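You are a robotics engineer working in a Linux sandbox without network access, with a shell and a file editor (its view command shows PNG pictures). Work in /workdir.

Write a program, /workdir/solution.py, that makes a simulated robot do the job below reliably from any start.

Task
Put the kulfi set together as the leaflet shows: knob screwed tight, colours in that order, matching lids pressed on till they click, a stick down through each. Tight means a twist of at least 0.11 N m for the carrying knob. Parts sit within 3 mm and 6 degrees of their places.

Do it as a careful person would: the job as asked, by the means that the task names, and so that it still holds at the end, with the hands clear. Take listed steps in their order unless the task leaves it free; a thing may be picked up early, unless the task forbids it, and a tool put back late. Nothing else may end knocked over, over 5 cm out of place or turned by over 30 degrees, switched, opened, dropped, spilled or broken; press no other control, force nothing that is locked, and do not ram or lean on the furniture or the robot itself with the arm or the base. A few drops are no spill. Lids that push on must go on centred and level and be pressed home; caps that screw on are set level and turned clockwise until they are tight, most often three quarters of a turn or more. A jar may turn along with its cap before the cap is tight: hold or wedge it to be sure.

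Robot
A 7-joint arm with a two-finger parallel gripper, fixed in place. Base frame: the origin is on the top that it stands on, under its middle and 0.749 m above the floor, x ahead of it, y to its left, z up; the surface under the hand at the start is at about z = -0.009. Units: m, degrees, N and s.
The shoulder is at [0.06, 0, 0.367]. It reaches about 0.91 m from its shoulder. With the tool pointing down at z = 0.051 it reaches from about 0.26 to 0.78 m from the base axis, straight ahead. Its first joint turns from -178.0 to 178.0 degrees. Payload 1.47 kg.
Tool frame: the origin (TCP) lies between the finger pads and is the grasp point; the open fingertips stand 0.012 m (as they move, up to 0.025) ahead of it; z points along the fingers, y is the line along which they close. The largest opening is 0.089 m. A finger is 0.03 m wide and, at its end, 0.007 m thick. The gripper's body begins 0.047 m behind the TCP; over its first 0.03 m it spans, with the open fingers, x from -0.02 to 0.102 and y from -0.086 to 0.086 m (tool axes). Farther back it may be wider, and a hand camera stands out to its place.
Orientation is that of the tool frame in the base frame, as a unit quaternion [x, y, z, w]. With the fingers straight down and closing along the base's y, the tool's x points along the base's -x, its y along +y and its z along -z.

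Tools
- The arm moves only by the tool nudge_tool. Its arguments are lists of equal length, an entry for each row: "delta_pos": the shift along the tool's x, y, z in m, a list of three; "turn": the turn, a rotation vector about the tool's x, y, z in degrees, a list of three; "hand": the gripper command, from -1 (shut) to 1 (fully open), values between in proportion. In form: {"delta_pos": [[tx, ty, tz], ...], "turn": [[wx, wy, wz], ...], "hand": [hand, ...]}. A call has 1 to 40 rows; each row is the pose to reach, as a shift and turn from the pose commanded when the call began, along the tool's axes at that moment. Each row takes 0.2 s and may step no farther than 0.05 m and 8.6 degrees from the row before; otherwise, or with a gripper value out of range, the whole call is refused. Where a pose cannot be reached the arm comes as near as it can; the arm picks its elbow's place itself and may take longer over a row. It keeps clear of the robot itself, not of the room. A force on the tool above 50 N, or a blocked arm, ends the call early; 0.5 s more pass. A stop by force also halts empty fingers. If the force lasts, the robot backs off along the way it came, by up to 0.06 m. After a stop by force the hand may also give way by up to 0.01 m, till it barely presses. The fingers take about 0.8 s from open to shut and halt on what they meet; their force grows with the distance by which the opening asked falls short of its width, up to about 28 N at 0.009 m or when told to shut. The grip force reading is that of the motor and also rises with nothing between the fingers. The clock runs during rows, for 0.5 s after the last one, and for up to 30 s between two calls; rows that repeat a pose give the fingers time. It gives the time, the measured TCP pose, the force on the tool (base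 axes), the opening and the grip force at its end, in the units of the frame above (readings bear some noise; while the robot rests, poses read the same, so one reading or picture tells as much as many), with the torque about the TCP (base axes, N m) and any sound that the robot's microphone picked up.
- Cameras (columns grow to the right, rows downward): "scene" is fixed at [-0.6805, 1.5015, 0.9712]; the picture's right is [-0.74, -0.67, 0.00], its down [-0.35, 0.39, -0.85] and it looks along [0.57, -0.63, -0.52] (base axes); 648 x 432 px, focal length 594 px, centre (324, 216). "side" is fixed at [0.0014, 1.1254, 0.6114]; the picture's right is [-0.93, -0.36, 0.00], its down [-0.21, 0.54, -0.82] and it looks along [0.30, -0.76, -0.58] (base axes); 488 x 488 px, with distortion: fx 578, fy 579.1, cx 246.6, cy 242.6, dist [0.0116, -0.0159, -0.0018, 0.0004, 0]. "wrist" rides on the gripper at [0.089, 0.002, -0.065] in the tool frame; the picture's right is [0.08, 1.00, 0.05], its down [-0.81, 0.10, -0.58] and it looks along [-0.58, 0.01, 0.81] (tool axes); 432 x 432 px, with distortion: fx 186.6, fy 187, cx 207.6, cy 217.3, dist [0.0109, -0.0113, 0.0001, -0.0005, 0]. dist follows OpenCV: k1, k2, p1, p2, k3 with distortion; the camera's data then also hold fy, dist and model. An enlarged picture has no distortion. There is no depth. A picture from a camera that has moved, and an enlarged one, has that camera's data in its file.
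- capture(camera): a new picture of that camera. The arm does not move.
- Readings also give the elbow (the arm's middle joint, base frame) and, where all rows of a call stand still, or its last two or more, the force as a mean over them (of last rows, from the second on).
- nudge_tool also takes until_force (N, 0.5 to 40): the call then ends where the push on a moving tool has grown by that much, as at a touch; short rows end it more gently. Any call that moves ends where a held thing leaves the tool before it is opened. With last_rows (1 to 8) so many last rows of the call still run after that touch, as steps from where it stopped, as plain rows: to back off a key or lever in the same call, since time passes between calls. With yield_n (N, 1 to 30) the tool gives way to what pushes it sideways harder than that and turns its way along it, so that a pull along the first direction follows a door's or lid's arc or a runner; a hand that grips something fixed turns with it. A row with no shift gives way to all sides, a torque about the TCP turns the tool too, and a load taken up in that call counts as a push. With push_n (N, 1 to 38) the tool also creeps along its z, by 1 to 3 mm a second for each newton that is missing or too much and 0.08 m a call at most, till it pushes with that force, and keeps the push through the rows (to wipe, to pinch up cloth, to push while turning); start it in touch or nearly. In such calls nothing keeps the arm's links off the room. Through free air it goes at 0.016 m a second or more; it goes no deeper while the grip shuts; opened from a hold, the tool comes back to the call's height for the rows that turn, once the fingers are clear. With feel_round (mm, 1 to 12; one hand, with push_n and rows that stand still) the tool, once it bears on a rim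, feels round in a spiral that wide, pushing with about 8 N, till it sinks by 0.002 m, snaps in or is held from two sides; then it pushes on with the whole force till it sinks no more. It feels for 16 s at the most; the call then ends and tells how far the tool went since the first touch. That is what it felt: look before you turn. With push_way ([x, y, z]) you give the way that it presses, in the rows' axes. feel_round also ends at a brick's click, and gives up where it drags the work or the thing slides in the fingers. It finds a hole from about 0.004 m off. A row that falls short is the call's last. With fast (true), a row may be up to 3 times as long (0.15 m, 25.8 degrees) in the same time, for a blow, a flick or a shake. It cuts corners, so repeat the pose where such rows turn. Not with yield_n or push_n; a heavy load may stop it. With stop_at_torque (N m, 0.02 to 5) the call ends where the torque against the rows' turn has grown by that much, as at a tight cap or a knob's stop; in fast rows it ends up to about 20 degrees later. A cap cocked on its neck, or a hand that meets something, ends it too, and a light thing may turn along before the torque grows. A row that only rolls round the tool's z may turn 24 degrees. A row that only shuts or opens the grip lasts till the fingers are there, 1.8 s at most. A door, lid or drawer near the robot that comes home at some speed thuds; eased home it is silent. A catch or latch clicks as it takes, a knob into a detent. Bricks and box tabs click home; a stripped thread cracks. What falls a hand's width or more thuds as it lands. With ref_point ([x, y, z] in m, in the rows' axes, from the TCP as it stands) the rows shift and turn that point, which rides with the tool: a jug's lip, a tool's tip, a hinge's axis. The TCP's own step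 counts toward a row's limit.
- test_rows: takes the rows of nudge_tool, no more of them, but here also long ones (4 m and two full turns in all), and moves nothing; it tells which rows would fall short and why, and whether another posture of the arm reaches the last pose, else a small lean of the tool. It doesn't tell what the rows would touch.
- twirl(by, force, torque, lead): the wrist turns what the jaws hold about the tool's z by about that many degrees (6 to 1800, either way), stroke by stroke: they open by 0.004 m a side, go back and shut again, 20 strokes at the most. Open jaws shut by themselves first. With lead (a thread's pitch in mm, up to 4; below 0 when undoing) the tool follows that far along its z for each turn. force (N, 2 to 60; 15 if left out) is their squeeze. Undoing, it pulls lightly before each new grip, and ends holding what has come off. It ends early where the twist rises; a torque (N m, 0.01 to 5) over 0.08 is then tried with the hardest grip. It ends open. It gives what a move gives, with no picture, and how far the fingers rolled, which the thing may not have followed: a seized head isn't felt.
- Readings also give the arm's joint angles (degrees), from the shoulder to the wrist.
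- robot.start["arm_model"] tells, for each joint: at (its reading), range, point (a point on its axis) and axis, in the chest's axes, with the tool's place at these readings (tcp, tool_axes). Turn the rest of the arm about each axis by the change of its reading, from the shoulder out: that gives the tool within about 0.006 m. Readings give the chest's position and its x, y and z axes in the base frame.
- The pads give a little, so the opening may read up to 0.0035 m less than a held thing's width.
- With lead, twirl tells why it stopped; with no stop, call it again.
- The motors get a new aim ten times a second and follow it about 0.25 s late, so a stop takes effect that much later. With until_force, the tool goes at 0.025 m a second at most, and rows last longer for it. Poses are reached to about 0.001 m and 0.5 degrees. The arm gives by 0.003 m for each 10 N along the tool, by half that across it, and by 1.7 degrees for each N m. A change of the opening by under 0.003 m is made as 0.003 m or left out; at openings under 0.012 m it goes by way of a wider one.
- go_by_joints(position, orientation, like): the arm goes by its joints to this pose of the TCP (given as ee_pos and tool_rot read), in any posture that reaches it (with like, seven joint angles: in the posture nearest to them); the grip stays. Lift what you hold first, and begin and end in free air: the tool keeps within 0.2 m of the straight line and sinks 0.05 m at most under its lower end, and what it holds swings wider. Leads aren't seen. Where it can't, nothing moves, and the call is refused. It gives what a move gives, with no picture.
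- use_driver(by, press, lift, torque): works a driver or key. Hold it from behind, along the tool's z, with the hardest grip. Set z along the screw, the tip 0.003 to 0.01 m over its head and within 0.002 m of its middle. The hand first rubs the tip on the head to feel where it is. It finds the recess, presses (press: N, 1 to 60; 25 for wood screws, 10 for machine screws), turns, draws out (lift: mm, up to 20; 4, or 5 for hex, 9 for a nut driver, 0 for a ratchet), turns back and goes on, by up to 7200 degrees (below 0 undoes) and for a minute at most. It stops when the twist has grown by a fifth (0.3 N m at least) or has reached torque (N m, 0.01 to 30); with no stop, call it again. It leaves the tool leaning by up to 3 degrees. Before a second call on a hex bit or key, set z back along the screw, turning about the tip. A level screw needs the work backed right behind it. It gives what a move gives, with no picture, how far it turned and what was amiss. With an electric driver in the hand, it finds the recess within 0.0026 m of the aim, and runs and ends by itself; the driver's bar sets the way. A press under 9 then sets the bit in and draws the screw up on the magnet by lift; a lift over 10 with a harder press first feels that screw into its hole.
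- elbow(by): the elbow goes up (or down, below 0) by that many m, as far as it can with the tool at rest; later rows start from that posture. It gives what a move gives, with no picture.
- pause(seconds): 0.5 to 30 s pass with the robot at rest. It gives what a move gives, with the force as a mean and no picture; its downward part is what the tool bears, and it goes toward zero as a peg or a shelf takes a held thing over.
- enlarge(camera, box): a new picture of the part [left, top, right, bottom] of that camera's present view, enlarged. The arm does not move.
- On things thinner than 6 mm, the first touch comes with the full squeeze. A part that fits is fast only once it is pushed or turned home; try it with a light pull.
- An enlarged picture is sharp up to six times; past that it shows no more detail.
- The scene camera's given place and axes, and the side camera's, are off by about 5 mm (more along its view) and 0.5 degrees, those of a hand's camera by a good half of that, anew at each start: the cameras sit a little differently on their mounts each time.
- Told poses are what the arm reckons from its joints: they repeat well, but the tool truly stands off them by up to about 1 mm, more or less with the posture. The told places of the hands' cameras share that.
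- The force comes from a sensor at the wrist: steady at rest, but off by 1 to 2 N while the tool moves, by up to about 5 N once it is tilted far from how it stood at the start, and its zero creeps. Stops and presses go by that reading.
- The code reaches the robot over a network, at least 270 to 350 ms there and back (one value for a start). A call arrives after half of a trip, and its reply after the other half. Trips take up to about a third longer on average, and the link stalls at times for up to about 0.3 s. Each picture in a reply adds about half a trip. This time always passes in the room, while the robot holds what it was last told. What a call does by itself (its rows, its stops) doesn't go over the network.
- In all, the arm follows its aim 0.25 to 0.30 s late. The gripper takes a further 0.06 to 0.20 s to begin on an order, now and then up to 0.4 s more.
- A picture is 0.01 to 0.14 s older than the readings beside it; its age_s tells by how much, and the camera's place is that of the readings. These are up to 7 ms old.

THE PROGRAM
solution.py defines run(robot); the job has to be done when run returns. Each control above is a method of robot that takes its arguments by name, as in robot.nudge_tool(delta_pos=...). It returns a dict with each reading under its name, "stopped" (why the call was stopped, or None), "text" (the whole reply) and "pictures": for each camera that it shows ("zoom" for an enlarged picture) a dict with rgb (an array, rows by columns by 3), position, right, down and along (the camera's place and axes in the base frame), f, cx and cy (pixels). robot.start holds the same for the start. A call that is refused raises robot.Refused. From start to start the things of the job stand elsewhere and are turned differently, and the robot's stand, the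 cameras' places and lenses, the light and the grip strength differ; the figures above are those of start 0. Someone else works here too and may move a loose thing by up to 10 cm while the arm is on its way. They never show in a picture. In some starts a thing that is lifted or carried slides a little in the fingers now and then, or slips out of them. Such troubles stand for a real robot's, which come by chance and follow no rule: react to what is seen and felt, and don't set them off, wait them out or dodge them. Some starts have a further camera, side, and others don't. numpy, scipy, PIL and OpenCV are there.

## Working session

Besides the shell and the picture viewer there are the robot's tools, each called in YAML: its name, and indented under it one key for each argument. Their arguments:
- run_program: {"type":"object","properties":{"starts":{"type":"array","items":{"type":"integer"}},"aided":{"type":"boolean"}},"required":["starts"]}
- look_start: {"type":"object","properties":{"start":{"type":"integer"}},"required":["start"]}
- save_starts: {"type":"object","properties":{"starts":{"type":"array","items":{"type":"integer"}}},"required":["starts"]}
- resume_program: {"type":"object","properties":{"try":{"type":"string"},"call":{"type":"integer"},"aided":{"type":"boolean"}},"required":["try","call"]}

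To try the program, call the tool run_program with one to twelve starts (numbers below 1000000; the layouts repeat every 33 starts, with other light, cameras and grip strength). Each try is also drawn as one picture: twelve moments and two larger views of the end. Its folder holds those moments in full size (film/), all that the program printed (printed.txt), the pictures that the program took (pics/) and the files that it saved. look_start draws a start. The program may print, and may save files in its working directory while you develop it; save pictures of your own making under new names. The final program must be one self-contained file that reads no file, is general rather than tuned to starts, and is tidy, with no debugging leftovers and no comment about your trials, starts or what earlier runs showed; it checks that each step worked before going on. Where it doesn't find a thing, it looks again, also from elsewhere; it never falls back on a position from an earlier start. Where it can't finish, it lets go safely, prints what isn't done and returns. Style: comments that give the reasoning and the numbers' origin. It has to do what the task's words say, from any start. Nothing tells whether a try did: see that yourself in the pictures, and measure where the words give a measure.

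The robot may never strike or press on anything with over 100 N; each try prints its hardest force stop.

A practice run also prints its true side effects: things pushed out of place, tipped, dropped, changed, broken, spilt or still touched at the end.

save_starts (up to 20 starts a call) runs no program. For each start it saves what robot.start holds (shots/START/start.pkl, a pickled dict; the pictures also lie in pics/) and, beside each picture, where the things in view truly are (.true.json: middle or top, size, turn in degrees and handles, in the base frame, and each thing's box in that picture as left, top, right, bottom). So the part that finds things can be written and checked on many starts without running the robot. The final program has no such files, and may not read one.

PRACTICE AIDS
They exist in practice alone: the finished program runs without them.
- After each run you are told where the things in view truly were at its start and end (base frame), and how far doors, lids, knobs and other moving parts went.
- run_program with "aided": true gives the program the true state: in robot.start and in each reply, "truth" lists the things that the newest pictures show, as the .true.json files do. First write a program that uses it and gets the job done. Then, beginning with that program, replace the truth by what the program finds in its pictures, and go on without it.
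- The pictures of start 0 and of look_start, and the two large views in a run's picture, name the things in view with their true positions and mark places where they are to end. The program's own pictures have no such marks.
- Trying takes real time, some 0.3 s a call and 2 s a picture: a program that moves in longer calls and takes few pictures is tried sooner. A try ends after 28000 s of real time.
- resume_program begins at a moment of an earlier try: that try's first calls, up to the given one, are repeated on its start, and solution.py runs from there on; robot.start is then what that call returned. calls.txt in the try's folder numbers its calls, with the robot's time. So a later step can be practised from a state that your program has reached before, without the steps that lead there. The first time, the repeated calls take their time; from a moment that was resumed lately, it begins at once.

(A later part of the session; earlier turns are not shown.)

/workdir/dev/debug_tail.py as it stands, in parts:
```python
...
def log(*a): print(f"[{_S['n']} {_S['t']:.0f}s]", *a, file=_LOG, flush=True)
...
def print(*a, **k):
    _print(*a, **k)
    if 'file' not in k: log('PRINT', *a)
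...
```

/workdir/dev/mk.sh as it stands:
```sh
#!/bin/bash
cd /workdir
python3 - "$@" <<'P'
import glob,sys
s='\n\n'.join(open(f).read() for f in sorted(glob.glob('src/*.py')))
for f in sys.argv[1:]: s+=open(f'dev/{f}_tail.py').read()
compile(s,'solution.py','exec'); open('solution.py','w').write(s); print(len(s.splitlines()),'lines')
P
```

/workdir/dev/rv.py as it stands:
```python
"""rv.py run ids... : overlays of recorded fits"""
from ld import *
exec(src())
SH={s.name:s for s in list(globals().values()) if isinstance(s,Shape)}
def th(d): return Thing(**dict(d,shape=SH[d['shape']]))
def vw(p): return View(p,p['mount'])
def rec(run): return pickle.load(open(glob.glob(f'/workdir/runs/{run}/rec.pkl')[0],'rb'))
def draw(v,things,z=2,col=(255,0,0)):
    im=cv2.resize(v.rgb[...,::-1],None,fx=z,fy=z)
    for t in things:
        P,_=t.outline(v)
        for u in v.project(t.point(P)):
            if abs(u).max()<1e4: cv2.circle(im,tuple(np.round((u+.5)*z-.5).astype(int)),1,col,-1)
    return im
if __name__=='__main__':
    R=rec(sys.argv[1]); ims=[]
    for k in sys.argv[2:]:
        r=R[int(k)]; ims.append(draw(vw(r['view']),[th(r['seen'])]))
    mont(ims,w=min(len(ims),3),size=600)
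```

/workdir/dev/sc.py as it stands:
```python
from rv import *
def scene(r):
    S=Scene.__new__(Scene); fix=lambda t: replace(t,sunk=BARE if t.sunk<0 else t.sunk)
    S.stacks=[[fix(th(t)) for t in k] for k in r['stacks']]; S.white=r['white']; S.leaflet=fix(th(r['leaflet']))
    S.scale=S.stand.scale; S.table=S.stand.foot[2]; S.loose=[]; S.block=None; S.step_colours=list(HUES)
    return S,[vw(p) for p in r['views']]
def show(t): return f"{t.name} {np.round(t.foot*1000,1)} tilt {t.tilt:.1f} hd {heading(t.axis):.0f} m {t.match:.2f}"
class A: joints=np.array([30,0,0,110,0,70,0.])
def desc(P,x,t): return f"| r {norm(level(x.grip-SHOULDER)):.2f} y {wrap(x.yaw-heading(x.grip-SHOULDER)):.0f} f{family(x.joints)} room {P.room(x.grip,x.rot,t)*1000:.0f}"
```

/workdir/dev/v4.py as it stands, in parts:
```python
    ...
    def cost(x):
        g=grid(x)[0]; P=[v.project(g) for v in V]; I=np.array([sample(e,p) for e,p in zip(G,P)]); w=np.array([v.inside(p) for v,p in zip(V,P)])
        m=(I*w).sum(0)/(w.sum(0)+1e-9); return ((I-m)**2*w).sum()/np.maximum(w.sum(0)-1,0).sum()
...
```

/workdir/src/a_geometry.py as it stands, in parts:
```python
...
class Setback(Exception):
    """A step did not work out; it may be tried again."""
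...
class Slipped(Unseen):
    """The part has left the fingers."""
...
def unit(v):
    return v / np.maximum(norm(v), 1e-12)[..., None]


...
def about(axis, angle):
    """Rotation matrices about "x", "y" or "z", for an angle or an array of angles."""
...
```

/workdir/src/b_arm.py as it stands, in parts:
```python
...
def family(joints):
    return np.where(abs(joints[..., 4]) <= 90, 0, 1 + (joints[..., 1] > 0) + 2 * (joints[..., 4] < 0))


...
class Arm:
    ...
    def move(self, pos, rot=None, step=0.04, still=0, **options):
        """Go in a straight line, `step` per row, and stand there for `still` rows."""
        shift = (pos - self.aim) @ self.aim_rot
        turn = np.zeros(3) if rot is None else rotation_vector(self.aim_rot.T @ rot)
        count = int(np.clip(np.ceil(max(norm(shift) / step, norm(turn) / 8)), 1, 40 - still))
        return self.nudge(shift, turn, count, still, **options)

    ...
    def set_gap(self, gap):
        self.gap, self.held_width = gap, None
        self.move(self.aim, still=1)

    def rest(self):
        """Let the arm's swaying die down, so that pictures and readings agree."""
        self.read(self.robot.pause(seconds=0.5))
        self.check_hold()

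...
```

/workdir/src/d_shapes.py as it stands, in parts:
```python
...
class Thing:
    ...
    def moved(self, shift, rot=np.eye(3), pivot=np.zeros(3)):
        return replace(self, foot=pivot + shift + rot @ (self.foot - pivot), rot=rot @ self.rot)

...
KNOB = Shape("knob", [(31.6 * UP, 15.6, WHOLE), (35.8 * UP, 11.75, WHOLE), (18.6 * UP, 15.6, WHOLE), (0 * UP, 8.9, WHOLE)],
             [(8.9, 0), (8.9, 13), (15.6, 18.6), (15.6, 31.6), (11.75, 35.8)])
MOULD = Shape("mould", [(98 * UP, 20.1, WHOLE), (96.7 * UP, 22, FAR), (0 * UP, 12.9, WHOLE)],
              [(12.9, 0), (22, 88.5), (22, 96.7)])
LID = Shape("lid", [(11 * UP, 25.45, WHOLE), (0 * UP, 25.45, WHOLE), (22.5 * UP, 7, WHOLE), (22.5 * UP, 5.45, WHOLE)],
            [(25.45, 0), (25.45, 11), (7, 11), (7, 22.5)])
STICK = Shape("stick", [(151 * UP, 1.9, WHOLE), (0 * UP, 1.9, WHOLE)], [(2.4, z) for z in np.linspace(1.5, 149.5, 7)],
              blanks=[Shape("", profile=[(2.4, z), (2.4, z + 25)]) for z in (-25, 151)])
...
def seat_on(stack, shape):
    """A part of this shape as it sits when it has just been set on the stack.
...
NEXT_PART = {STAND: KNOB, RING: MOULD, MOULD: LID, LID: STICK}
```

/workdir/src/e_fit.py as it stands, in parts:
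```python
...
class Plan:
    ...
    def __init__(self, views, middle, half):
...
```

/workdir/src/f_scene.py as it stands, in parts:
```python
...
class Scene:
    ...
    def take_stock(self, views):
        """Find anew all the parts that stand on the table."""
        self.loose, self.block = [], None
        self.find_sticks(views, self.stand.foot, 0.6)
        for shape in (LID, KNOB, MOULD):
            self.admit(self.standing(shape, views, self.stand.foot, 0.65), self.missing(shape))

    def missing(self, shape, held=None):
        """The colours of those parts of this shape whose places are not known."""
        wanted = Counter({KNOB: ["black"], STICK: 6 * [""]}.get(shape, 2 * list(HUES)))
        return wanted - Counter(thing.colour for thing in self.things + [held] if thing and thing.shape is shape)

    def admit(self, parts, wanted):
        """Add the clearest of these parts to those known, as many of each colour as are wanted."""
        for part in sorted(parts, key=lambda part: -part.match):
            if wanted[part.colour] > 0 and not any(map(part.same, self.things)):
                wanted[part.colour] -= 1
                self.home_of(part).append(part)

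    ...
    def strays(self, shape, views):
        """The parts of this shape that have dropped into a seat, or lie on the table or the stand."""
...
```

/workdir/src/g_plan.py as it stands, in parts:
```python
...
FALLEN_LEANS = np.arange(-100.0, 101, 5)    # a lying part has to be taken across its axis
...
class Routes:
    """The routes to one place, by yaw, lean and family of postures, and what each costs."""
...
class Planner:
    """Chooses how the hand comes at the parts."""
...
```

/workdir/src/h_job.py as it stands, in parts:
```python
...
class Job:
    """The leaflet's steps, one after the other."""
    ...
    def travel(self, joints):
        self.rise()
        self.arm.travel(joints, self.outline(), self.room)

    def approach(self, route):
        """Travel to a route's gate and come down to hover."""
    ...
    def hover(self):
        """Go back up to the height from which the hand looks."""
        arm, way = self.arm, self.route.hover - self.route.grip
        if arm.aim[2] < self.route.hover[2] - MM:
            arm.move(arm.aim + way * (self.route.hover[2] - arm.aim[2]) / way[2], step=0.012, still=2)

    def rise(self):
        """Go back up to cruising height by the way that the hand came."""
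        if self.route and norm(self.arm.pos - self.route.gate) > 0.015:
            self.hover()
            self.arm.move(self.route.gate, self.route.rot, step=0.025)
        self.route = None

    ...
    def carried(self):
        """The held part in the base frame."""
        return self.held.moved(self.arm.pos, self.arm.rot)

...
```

```bash
cd /workdir/dev; grep -v REFUSED ../runs/025_start132/log.txt | sed -n '/^\[1107/,$p' | grep -v "^      stick" | cut -c1-200 | head -120; cat > v10.py <<'P'
from sc import *
np.set_printoptions(precision=1)
R=rec('025_start132'); ims=[]
for k in (177,189):
    S,V=scene(R[k]); S.take_stock(V); F=list(S.strays(STICK,V)); print(k,S.missing(STICK)); 
    for p in F: print('   ',show(p),any(map(p.same,S.things)))
    S.admit(F,S.missing(STICK)); P=Planner(S,A)
    for p in S.loose:
        if p.lying:
            for q in (p,p.moved(0,p.rot@about('x',180)@p.rot.T,p.middle)):
                Ro=Routes(P,q,FALLEN_LEANS,False); c=Ro.cost.min(-1); print(show(q)); 
                for y in (0,1): print(y,{l:round(x) for l,x in zip(FALLEN_LEANS.tolist(),c[y]) if abs(l)>64})
    for st in S.stacks[1:]:
        if len(st)==3:
            c=Routes(P,seat_on(st,STICK),FALLEN_LEANS,True).cost.min(-1).min(0); print(st[0].foot*1000,{l:round(x) for l,x in zip(FALLEN_LEANS.tolist(),c) if abs(l)>64})
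P
python3 v10.py
```

```text
[1107 2054s] follow_stand black stand [290.8 360.5  -8.4] tilt 0.0 m 0.75 yaw -104.0
[1107 2054s] take_stock #177
[1107 2054s] look_round [2, 4, 4, 3, 3, 3, 4]
      * stick [392.2 698.7  -0.9] tilt 4.0 m 0.66
      * stick [359.2 697.   -1.1] tilt 0.1 m 0.73
      * stick [623.9  40.5  -4.1] tilt 91.2 m 0.86
[1108 2086s] approach> grip [357.7 692.2 149.8] yaw 3 lean 15 q [56. 26. 13. 82. -6. 58.  0.]
[1111 2093s] approach at [ 60.  55.  13.  58. -12.  53.   1.]
[1112 2093s] recheck stick [358.8 697.1  -1. ] tilt 0.3 m 0.49
[1114 2096s]   #178 measure_straddle stick [358.7 698.3  -0.3] tilt 0.6 m 0.63 d(tool) [-0.9  0.3 -1. ] turn [0.3 0.8 0.1]
[1116 2101s] close opening 4.7 of 4.8 held [-34.6  -0.1 146.9] F [-0.6 -0.8 -1.1] q [ 60.  61.  12.  59. -13.  46.   2.]
[1116 2101s] approach> grip [245.3 400.  155.5] yaw 15 lean 15 q [ 63. -17.   1. 134.   6.  49. -20.]
[1117 2103s] TEXT nudge_tool [0.3572, 0.6932, 0.2198] 0.0 [-0.7, -1.1, -1.3] stopped in row 8: the held thing left the tool; the commanded pose is now the measured one
[1117 2103s] SETBACK Slipped it slipped out of the fingers
[1146 2135s] follow_stand black stand [290.7 360.3  -8.4] tilt 0.0 m 0.75 yaw -103.9
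[1162 2166s] follow_stand black stand [290.8 360.4  -8.4] tilt 0.0 m 0.75 yaw -104.0
[1162 2166s] take_stock #179
[1162 2166s] look_round [2, 4, 4, 3, 3, 3, 4]
      * stick [392.7 700.2  -1.4] tilt 4.2 m 0.73
      * stick [358.9 698.3  -1.3] tilt 2.4 m 0.78
      * stick [626.4  41.5  -6.5] tilt 90.2 m 0.88
[1163 2198s] approach> grip [361.  690.8 149.5] yaw -16 lean 15 q [63. 25.  5. 82. -5. 58. 20.]
[1166 2206s] approach at [64. 55.  6. 57. -8. 54. 21.]
[1167 2206s] recheck stick [357.9 696.3  -0.8] tilt 2.8 m 0.67
[1169 2209s]   #180 measure_straddle stick [359.  697.9  -1. ] tilt 2.4 m 0.80 d(tool) [0.1 0.2 0.1] turn [0.2 0.7 0. ]
[1171 2214s] close opening 4.7 of 4.8 held [-34.3  -0.1 146.9] F [-0.6 -1.  -0.8] q [64. 64.  6. 52. -9. 52. 21.]
[1171 2214s] approach> grip [245.3 400.  155.5] yaw 15 lean 15 q [ 62. -17.   1. 133.   6.  49. -20.]
[1172 2216s] TEXT nudge_tool [0.3615, 0.6945, 0.2192] 0.0 [-0.2, -1.2, -0.8] stopped in row 8: the held thing left the tool; the commanded pose is now the measured one
[1172 2216s] SETBACK Slipped it slipped out of the fingers
[1201 2250s] follow_stand black stand [290.6 360.3  -8.4] tilt 0.0 m 0.75 yaw -104.0
[1217 2280s] follow_stand black stand [290.7 360.4  -8.4] tilt 0.0 m 0.75 yaw -104.1
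[1217 2280s] take_stock #181
[1217 2280s] look_round [2, 4, 4, 3, 3, 3, 4]
      * stick [392.2 698.7  -0.8] tilt 3.9 m 0.60
      * stick [624.2  40.5  -2.9] tilt 91.8 m 0.87
[1218 2312s] approach> grip [394.8 687.4 149.7] yaw 156 lean -15 q [  57.   25.   10.   83.   -9.   57. -150.]
[1221 2318s] approach at [  61.   59.    8.   50.  -12.   56. -150.]
[1222 2318s] recheck stick [392.4 699.3  -0.4] tilt 3.8 m 0.51
[1224 2320s]   #182 measure_straddle stick [395.  701.9  -1.6] tilt 4.0 m 0.65 d(tool) [-1.2 -0.1  1.7] turn [-0.1 -0.8  0. ]
[1226 2325s] close opening 4.7 of 4.8 held [ 34.3  -0.2 146.9] F [-0.4 -1.3 -0.8] q [  61.   64.    8.   52.  -13.   49. -148.]
[1226 2325s] approach> grip [245.3 409.4 155.5] yaw 34 lean -15 q [ 86.   6. -17. 104.  -6.  84. -30.]
[1231 2336s] approach at [ 77.   6.  -8. 107.  -7.  79. -29.]
[1232 2336s]   #183 measure_set_down pink lid [245.6 405.   91.1] tilt 0.4 m 0.81 d(tool) [ 0.4 -0.3 -0.1] turn [ 0.4  0.1 -0.1]
[1235 2341s]   #184 measure_held stick [245.2 407.6 134.4] tilt 0.8 m 0.68 d(tool) [ 0.7  0.8 -0.6] turn [ 0.4  0.7 -0.1]
[1235 2341s]   #185 measure_held stick [245.2 408.1 135.3] tilt 0.4 m 0.66 d(tool) [ 2.7  0.6 -2.1] turn [ 0.3  0.  -0.1]
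[1240 2354s] lower True off [0. 0. 0.] foot-seat [-0.7 -0.5 -1. ] F [-0.1  0.1  0.2] q [ 80.  20. -11. 120.  -5.  53. -27.]
[1243 2360s]   #186 measure_inspect stick [245.3 405.3   5.5] tilt 0.7 m 0.53 d(tool) [-1.3 -1.6 -0.6] turn [-0.4  0.6  0.1]
[1243 2360s] persist> ======== green stick r 0.478 real 3208
[1244 2362s] SETBACK Setback the hand finds no way to the stick
[1245 2367s] approach> grip [506.  -11.   17.4] yaw 1 lean 80 q [  4. -15.  -8. 133.   4.  51. 150.]
[1248 2376s] approach at [ -1.  20.   2. 143.  34.   7. 124.]
[1249 2376s]   #187 recheck stick [627.3  41.4  -6.4] tilt 89.8 m 0.87 d(tool) [-3.4 -0.3 -1.1] turn [0. 2. 0.]
[1249 2376s] recheck stick [627.3  41.4  -6.4] tilt 89.8 m 0.87
[1251 2378s]   #188 measure_straddle stick [627.4  41.8  -7.2] tilt 89.6 m 0.86 d(tool) [-0.2  0.2  0.4] turn [-0.   0.2 -0.1]
[1253 2390s] close opening 4.5 of 4.8 held [-124.2    0.3   46.5] F [-0.6 -1.1  0.3] q [ -2.  35.   5. 135.  35.   2. 123.]
[1253 2390s] approach> grip [343.7 394.1 141. ] yaw -114 lean 80 q [106.  54. -46.  76. -30. 110. 120.]
[1254 2391s] TEXT nudge_tool [0.5074, -0.0111, 0.0214] 0.0 [-1.4, -2.0, 5.3] stops so far: 1, the hardest at 79 N | stopped in row 2: the force on the tool passed its limit at 79 N (the readings are f
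[1254 2391s] SETBACK Slipped it slipped out of the fingers
[1288 2434s] follow_stand black stand [290.4 360.1  -8.4] tilt 0.0 m 0.75 yaw -104.0
[1303 2465s] follow_stand black stand [290.7 360.5  -8.4] tilt 0.0 m 0.75 yaw -104.1
[1303 2465s] take_stock #189
[1303 2465s] look_round [2, 4, 4, 3, 3, 4, 4]
      * stick [486.5 -21.1  -6.1] tilt 89.7 m 0.83
[1303 2465s] SETBACK Setback the hand finds no way to the stick
[1304 2497s] approach> grip [505.9 -13.   18.4] yaw 2 lean 80 q [ -4. -14.  -1. 132.   6.  53. 150.]
[1307 2508s] approach at [ -6.  20.   5. 143.  18.   8. 138.]
[1308 2508s]   #190 recheck stick [626.1  37.   -6.1] tilt 89.6 m 0.85 d(tool) [-1.4 -0.  -0.9] turn [0.  0.7 0. ]
[1308 2508s] recheck stick [626.1  37.   -6.1] tilt 89.6 m 0.85
[1310 2510s]   #191 measure_straddle stick [625.5  36.8  -5.6] tilt 89.6 m 0.85 d(tool) [ 0.5 -0.  -0.4] turn [-0.  -0.1 -0. ]
[1312 2521s] close opening 4.7 of 4.8 held [-125.7   -0.1   46.3] F [-0.7 -1.4 -1.7] q [ -8.  34.   8. 137.  20.  -0. 135.]
[1312 2521s] approach> grip [343.7 394.1 141.1] yaw -114 lean 80 q [106.  53. -46.  77. -30. 109. 120.]
[1318 2535s] approach at [106.  56. -44.  77. -28. 107. 123.]
[1321 2539s]   #192 measure_held stick [340.1 388.2 132.5] tilt 6.5 m 0.61 d(tool) [-2.1  0.8  1.8] turn [-0.3 -6.  -2. ]
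[1321 2539s]   #193 measure_held stick [351.  368.9 128.7] tilt 2.2 m 0.67 d(tool) [-4.5  1.2  4.9] turn [-0.4  1.5 -1.9]
[1326 2546s]   #194 measure_held stick [347.9 390.4  95.4] tilt 5.8 m 0.49 d(tool) [-1.9  0.2  2.1] turn [ 0.  -5.8  0.3]
[1326 2546s]   #195 measure_held stick [346.2 393.4  91.7] tilt 8.7 m 0.47 d(tool) [-5.6  0.3  6.9] turn [ 0.  -8.7  0.4]
[1327 2549s] lower False off [0. 0. 0.] foot-seat [ -5.7  11.4 115.9] F [-0.6  0.2 -0.1] q [104.  61. -42.  75. -24. 105. 128.]
[1331 2555s]   #196 measure_held stick [348.5 387.1 133.3] tilt 4.4 m 0.60 d(tool) [-1.4 -0.7  2.3] turn [-0.  -4.3 -0.1]
[1331 2555s]   #197 measure_held stick [344.3 394.3 132. ] tilt 8.6 m 0.50 d(tool) [-3.6 -0.6  5. ] turn [-0.  -8.5 -0.2]
[1336 2562s]   #198 measure_held stick [350.7 383.3  91.7] tilt 1.9 m 0.43 d(tool) [-0.4  0.8 -0.3] turn [ 0.  -1.8  0.5]
[1336 2562s]   #199 measure_held stick [347.2 389.2  85. ] tilt 2.5 m 0.41 d(tool) [-7.2  0.8 -5.3] turn [ 0.  -2.4  0.3]
[1337 2564s] lower False off [0. 0. 0.] foot-seat [ -2.    4.7 116.7] F [-0.3  0.1 -0.4] q [103.  68. -42.  69. -28. 111. 126.]
[1342 2571s]   #200 measure_held stick [353.1 378.3  94.2] tilt 2.7 m 0.44 d(tool) [3.1 0.5 3.4] turn [ 0.  -2.8 -0.1]
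[1342 2571s]   #201 measure_held stick [352.  380.7  96.8] tilt 4.9 m 0.45 d(tool) [5.2 0.7 6.5] turn [-0.  -4.9  0.1]
[1343 2574s] lower False off [ 1.5 -2.6  0. ] foot-seat [ -1.5   2.4 122. ] F [-0.2 -0.  -0.1] q [103.  69. -42.  69. -29. 112. 126.]
[1348 2580s]   #202 measure_held stick [352.5 383.   91.7] tilt 0.8 m 0.41 d(tool) [-1.9 -0.2 -1. ] turn [-0.  -0.6  0.5]
[1348 2580s]   #203 measure_held stick [353.8 380.2 101.2] tilt 1.8 m 0.46 d(tool) [ 6.9 -0.1  6.1] turn [-0.1 -1.8  0.5]
[1349 2582s] lower False off [-1.5  2.6  0. ] foot-seat [ -0.3   3.4 124.7] F [ 0.   0.3 -0.2] q [102.  75. -42.  63. -30. 116. 124.]
[1354 2591s]   #204 measure_held stick [363.3 366.4  57. ] tilt 5.1 m 0.44 d(tool) [ 4.3 -0.   0.4] turn [ 0.   4.9 -0.2]
[1354 2591s]   #205 measure_held stick [361.8 369.6  62.8] tilt 4.1 m 0.43 d(tool) [10.4  0.3  0.2] turn [-0.   3.9  0.1]
[1355 2594s] lower False off [3. 0. 0.] foot-seat [  8.9 -12.  122.7] F [-0.3  0.2  0. ] q [101.  77. -41.  61. -31. 117. 123.]
[1360 2603s]   #206 measure_held stick [347.  383.3  39. ] tilt 1.9 m 0.44 d(tool) [-1.5 -1.  -0.4] turn [ 0.  -2.  -0.2]
[1360 2603s]   #207 measure_held stick [353.5 370.6  48.4] tilt 0.9 m 0.49 d(tool) [ 7.5 -1.6 10.1] turn [ 0.  -0.5 -0.7]
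[1361 2606s] lower False off [-3.  0.  0.] foot-seat [  0.9  -7.7 126.7] F [-0.3  0.2 -0.2] q [101.  74. -40.  62. -29. 116. 125.]
[1366 2614s]   #208 measure_held stick [359.  371.8  50.8] tilt 3.3 m 0.58 d(tool) [ 0.2 -0.8  1. ] turn [ 0.   3.  -0.8]
[1366 2614s]   #209 measure_held stick [359.3 371.2  49.7] tilt 2.6 m 0.58 d(tool) [-1.  -0.8  3.6] turn [ 0.   2.2 -0.8]
[1367 2618s] lower False off [1.5 2.6 0. ] foot-seat [  5.8  -7.  117.1] F [-0.2  0.4  0. ] q [100.  78. -40.  57. -29. 118. 125.]
[1372 2626s]   #210 measure_held stick [346.4 384.8  43.8] tilt 4.8 m 0.48 d(tool) [0.9 0.1 2.1] turn [-0.  -5.1  0.1]
[1372 2626s]   #211 measure_held stick [348.7 380.5  34.7] tilt 3.0 m 0.49 d(tool) [-7.9  0.4  2.1] turn [-0.  -3.3  0. ]
[1373 2630s] lower False off [-1.5 -2.6  0. ] foot-seat [ -4.3   2.7 109.4] F [ 0.4 -0.   0.1] q [101.  75. -40.  59. -28. 116. 127.]
[1377 2637s]   #212 measure_held stick [350.6 380.  129.9] tilt 1.0 m 0.52 d(tool) [-4.4  0.2 -0.8] turn [ 0. -1. -0.]
[1377 2637s]   #213 measure_held stick [355.9 370.7 130.1] tilt 3.2 m 0.53 d(tool) [-4.4  0.2 -0.8] turn [ 0.   3.1 -0.1]
[1382 2647s]   #214 measure_held stick [352.7 378.4  28.4] tilt 0.8 m 0.44 d(tool) [ 2.  -0.1  1.9] turn [ 0.  -0.7 -0.2]
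[1382 2647s]   #215 measure_held stick [352.2 379.6  30.8] tilt 1.9 m 0.45 d(tool) [4.2 0.  3.6] turn [ 0.  -1.8 -0.1]
[1383 2651s] lower False off [0. 0. 0.] foot-seat [ -0.7   0.8 122.5] F [-0.3 -0.1  0. ] q [100.  75. -40.  58. -29. 118. 125.]
[1388 2660s]   #216 measure_held stick [349.8 377.1  22.3] tilt 2.3 m 0.43 d(tool) [-2.1 -0.1  0.3] turn [-0.  -2.4 -0. ]
[1388 2660s]   #217 measure_held stick [360.8 358.9  33.8] tilt 4.3 m 0.44 d(tool) [8.9 0.1 4.9] turn [0.  4.2 0.3]
[1389 2664s] lower False off [ 0.  -5.7  0. ] foot-seat [  8.2 -19.1 126.5] F [-0.2 -0.2 -0.3] q [100.  76. -40.  58. -29. 118. 126.]
[1393 2673s] TEXT nudge_tool [0.3208, 0.4413, 0.1434] 0.0047 [0.7, -1.1, 0.5] stops so far: 1, the hardest at 79 N
[1393 2673s] SETBACK Setback the arm fell short of a pose
[1393 2673s] SETBACK Setback the hand finds no way to the stick
[1393 2673s] SETBACK Setback the hand finds no way to the stick
[1393 2673s] SETBACK Setback the hand finds no way to the stick
[1393 2673s] SETBACK Setback the hand finds no way to the stick
[1393 2673s] SETBACK Setback the hand finds no way to the stick
[1393 2673s] SETBACK Setback the hand finds no way to the stick
[1393 2673s] SETBACK Setback the hand finds no way to the stick
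[1393 2673s] SETBACK Setback the hand finds no way to the stick
[1393 2673s] PRINT Stopped: the hand finds no way to the stick.  Not fitted: 2 x stick
[1393 2673s] approach> grip [505.9 -13.   18.4] yaw 2 lean 80 q [ -4. -14.  -1. 132.   6.  53. 150.]
177 Counter({'': 1})
    stick [624.4  40.7  -3.8] tilt 91.4 hd -156 m 0.82 False
    ? stick [-138.2  202.4   -4.7] tilt 89.0 hd -180 m 0.66 False
    ? stick [344.  675.   -7.2] tilt 87.3 hd -88 m 0.53 False
    ? stick [611.2 129.4  -0.3] tilt 92.4 hd 178 m 0.50 False
    ? stick [196.8 -23.4  -1.8] tilt 90.0 hd 99 m 0.58 False
    ? stick [278.5 755.3   8.1] tilt 90.4 hd -175 m 0.61 False
    ? stick [-139.1  453.8   -5. ] tilt 89.0 hd -179 m 0.65 False
    ? stick [-117.8  201.    -9.2] tilt 85.9 hd 179 m 0.51 False
    ? stick [-142.6  703.3   -2.2] tilt 90.4 hd -180 m 0.53 False
stick [624.4  40.7  -3.8] tilt 91.4 hd -156 m 0.82
0 {-100.0: 6209, -95.0: 6271, -90.0: 6255, -85.0: 6275, -80.0: 6250, -75.0: 6162, -70.0: 6017, -65.0: 5820, 65.0: 1003, 70.0: 1002, 75.0: 2, 80.0: 1, 85.0: 0, 90.0: 0, 95.0: 1, 100.0: 1}
1 {-100.0: 1011, -95.0: 4, -90.0: 0, -85.0: 0, -80.0: 1, -75.0: 2, -70.0: 1002, -65.0: 1003, 65.0: 6820, 70.0: 6017, 75.0: 6162, 80.0: 6250, 85.0: 6275, 90.0: 6255, 95.0: 6271, 100.0: 6209}
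stick [487.  -19.2  -7.4] tilt 88.6 hd 24 m 0.82
0 {-100.0: 6214, -95.0: 6214, -90.0: 6194, -85.0: 6221, -80.0: 6179, -75.0: 6060, -70.0: 5886, -65.0: 5662, 65.0: 2922, 70.0: 2683, 75.0: 2558, 80.0: 2490, 85.0: 1394, 90.0: 1319, 95.0: 1282, 100.0: 1253}
1 {-100.0: 1065, -95.0: 1083, -90.0: 1109, -85.0: 1169, -80.0: 2318, -75.0: 2482, -70.0: 2684, -65.0: 2924, 65.0: 5661, 70.0: 5886, 75.0: 6060, 80.0: 6178, 85.0: 6221, 90.0: 6194, 95.0: 6214, 100.0: 6214}
[352.2 378.   -8.4] {-100.0: 1008, -95.0: 1005, -90.0: 1005, -85.0: 10, -80.0: 6, -75.0: 5, -70.0: 5, -65.0: 5, 65.0: 5, 70.0: 5, 75.0: 5, 80.0: 5, 85.0: 8, 90.0: 1005, 95.0: 1005, 100.0: 1005}
[306.3 422.4  -8.4] {-100.0: 1009, -95.0: 9, -90.0: 6, -85.0: 5, -80.0: 5, -75.0: 5, -70.0: 5, -65.0: 5, 65.0: 5, 70.0: 5, 75.0: 5, 80.0: 5, 85.0: 5, 90.0: 6, 95.0: 9, 100.0: 1005}
[244.9 404.9  -8.4] {-100.0: 1008, -95.0: 6, -90.0: 6, -85.0: 5, -80.0: 5, -75.0: 5, -70.0: 5, -65.0: 4, 65.0: 4, 70.0: 5, 75.0: 5, 80.0: 5, 85.0: 5, 90.0: 6, 95.0: 6, 100.0: 1005}
189 Counter({'': 2})
    stick [486.9 -20.9  -5.6] tilt 90.1 hd 23 m 0.79 False
    ? stick [405.3 756.8  -2. ] tilt 90.7 hd 175 m 0.53 False
    ? stick [-288.3  194.8   -5.6] tilt 88.8 hd 1 m 0.57 False
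    ? stick [343.  675.2  -5.4] tilt 87.9 hd -88 m 0.54 False
    ? stick [454.9 281.5 -11. ] tilt 84.6 hd -86 m 0.51 False
    ? stick [279.9 757.4   4.9] tilt 91.9 hd -177 m 0.54 False
    ? stick [293.2 524.2   7.2] tilt 92.7 hd -172 m 0.51 False
    ? stick [-262.6  444.3   -5.3] tilt 89.5 hd -89 m 0.62 False
    ? stick [197.1 -21.6   0. ] tilt 90.7 hd 99 m 0.58 False
stick [486.9 -20.9  -5.6] tilt 90.1 hd 23 m 0.79
0 {-100.0: 6206, -95.0: 6252, -90.0: 6212, -85.0: 6252, -80.0: 6208, -75.0: 6105, -70.0: 5946, -65.0: 5736, 65.0: 2985, 70.0: 2730, 75.0: 2555, 80.0: 2474, 85.0: 1422, 90.0: 1337, 95.0: 1305, 100.0: 1301}
1 {-100.0: 1089, -95.0: 1096, -90.0: 1121, -85.0: 2203, -80.0: 2328, -75.0: 2509, -70.0: 2730, -65.0: 3985, 65.0: 5736, 70.0: 5946, 75.0: 6105, 80.0: 6207, 85.0: 6252, 90.0: 6212, 95.0: 6252, 100.0: 6206}
stick [625.4  36.8  -5.8] tilt 89.9 hd -157 m 0.79
0 {-100.0: 6206, -95.0: 6251, -90.0: 6209, -85.0: 6250, -80.0: 6204, -75.0: 6100, -70.0: 5940, -65.0: 5729, 65.0: 1003, 70.0: 2, 75.0: 2, 80.0: 1, 85.0: 0, 90.0: 0, 95.0: 1, 100.0: 1}
1 {-100.0: 1015, -95.0: 1008, -90.0: 0, -85.0: 0, -80.0: 1, -75.0: 2, -70.0: 2, -65.0: 1003, 65.0: 6729, 70.0: 5940, 75.0: 6100, 80.0: 6204, 85.0: 6250, 90.0: 6209, 95.0: 6251, 100.0: 6206}
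[352.2 378.   -8.4] {-100.0: 1008, -95.0: 1005, -90.0: 1005, -85.0: 10, -80.0: 6, -75.0: 5, -70.0: 5, -65.0: 5, 65.0: 5, 70.0: 5, 75.0: 5, 80.0: 5, 85.0: 8, 90.0: 1005, 95.0: 1005, 100.0: 1005}
[306.3 422.4  -8.4] {-100.0: 1009, -95.0: 9, -90.0: 6, -85.0: 5, -80.0: 5, -75.0: 5, -70.0: 5, -65.0: 5, 65.0: 5, 70.0: 5, 75.0: 5, 80.0: 5, 85.0: 5, 90.0: 6, 95.0: 9, 100.0: 1005}
```

```bash
cd /workdir; cat > dev/chaos_tail.py <<'P'


# ======== chaos: drop one part of each kind on purpose
_rng = np.random.default_rng()
_DROP = {KNOB: int(_rng.integers(0, 2)), MOULD: int(_rng.integers(0, 6)), LID: int(_rng.integers(0, 5)), STICK: int(_rng.integers(0, 4))}
_sd = Job.set_down
def _set_down(s, stack):
    shape = s.held.shape; _DROP[shape] -= 1
    if _DROP[shape] != -1: return _sd(s, stack)
    arm = s.arm; phase = _rng.choice(['low', 'low', 'hover', 'mid', 'seat'])
    if phase == 'low': arm.move(arm.aim + (_rng.uniform(0.01, 0.05) + 0.02 * (shape is STICK)) * unit(s.route.hover - s.route.grip), step=0.012)
    elif phase == 'hover': s.hover()
    else:
        route = s.planner.route(seat_on(stack, shape), [s.route.lean], setting=True)
        if phase == 'mid' and family(route.joints) == family(arm.joints):
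            s.rise(); s.travel((route.joints + arm.joints) / 2)
        else: s.approach(route)
    print('DROP', shape.name, phase, np.round(s.carried().foot * 1000))
    gap, width = arm.gap, arm.held_width
    arm.set_gap(s.held.width + 0.008); arm.rest(); arm.gap = gap; arm.held_width = None
    raise Slipped('dropped')
Job.set_down = _set_down
_ps = Job.persist
def _persist(s, stack, shape):
    if NEXT_PART.get(stack[-1].shape) is not shape and stack[-1].shape is not shape: return
    try: _ps(s, stack, shape)
    except Setback as e:
        print('FAILED', shape.name, e)
        if s.held: raise
Job.persist = _persist
ATTEMPTS = 5
def _si(s, *a):
    Exception.__init__(s, *a); log('SETBACK', type(s).__name__, *a)
Setback.__init__ = _si
P
dev/mk.sh debug chaos
```

```text
1762 lines
```

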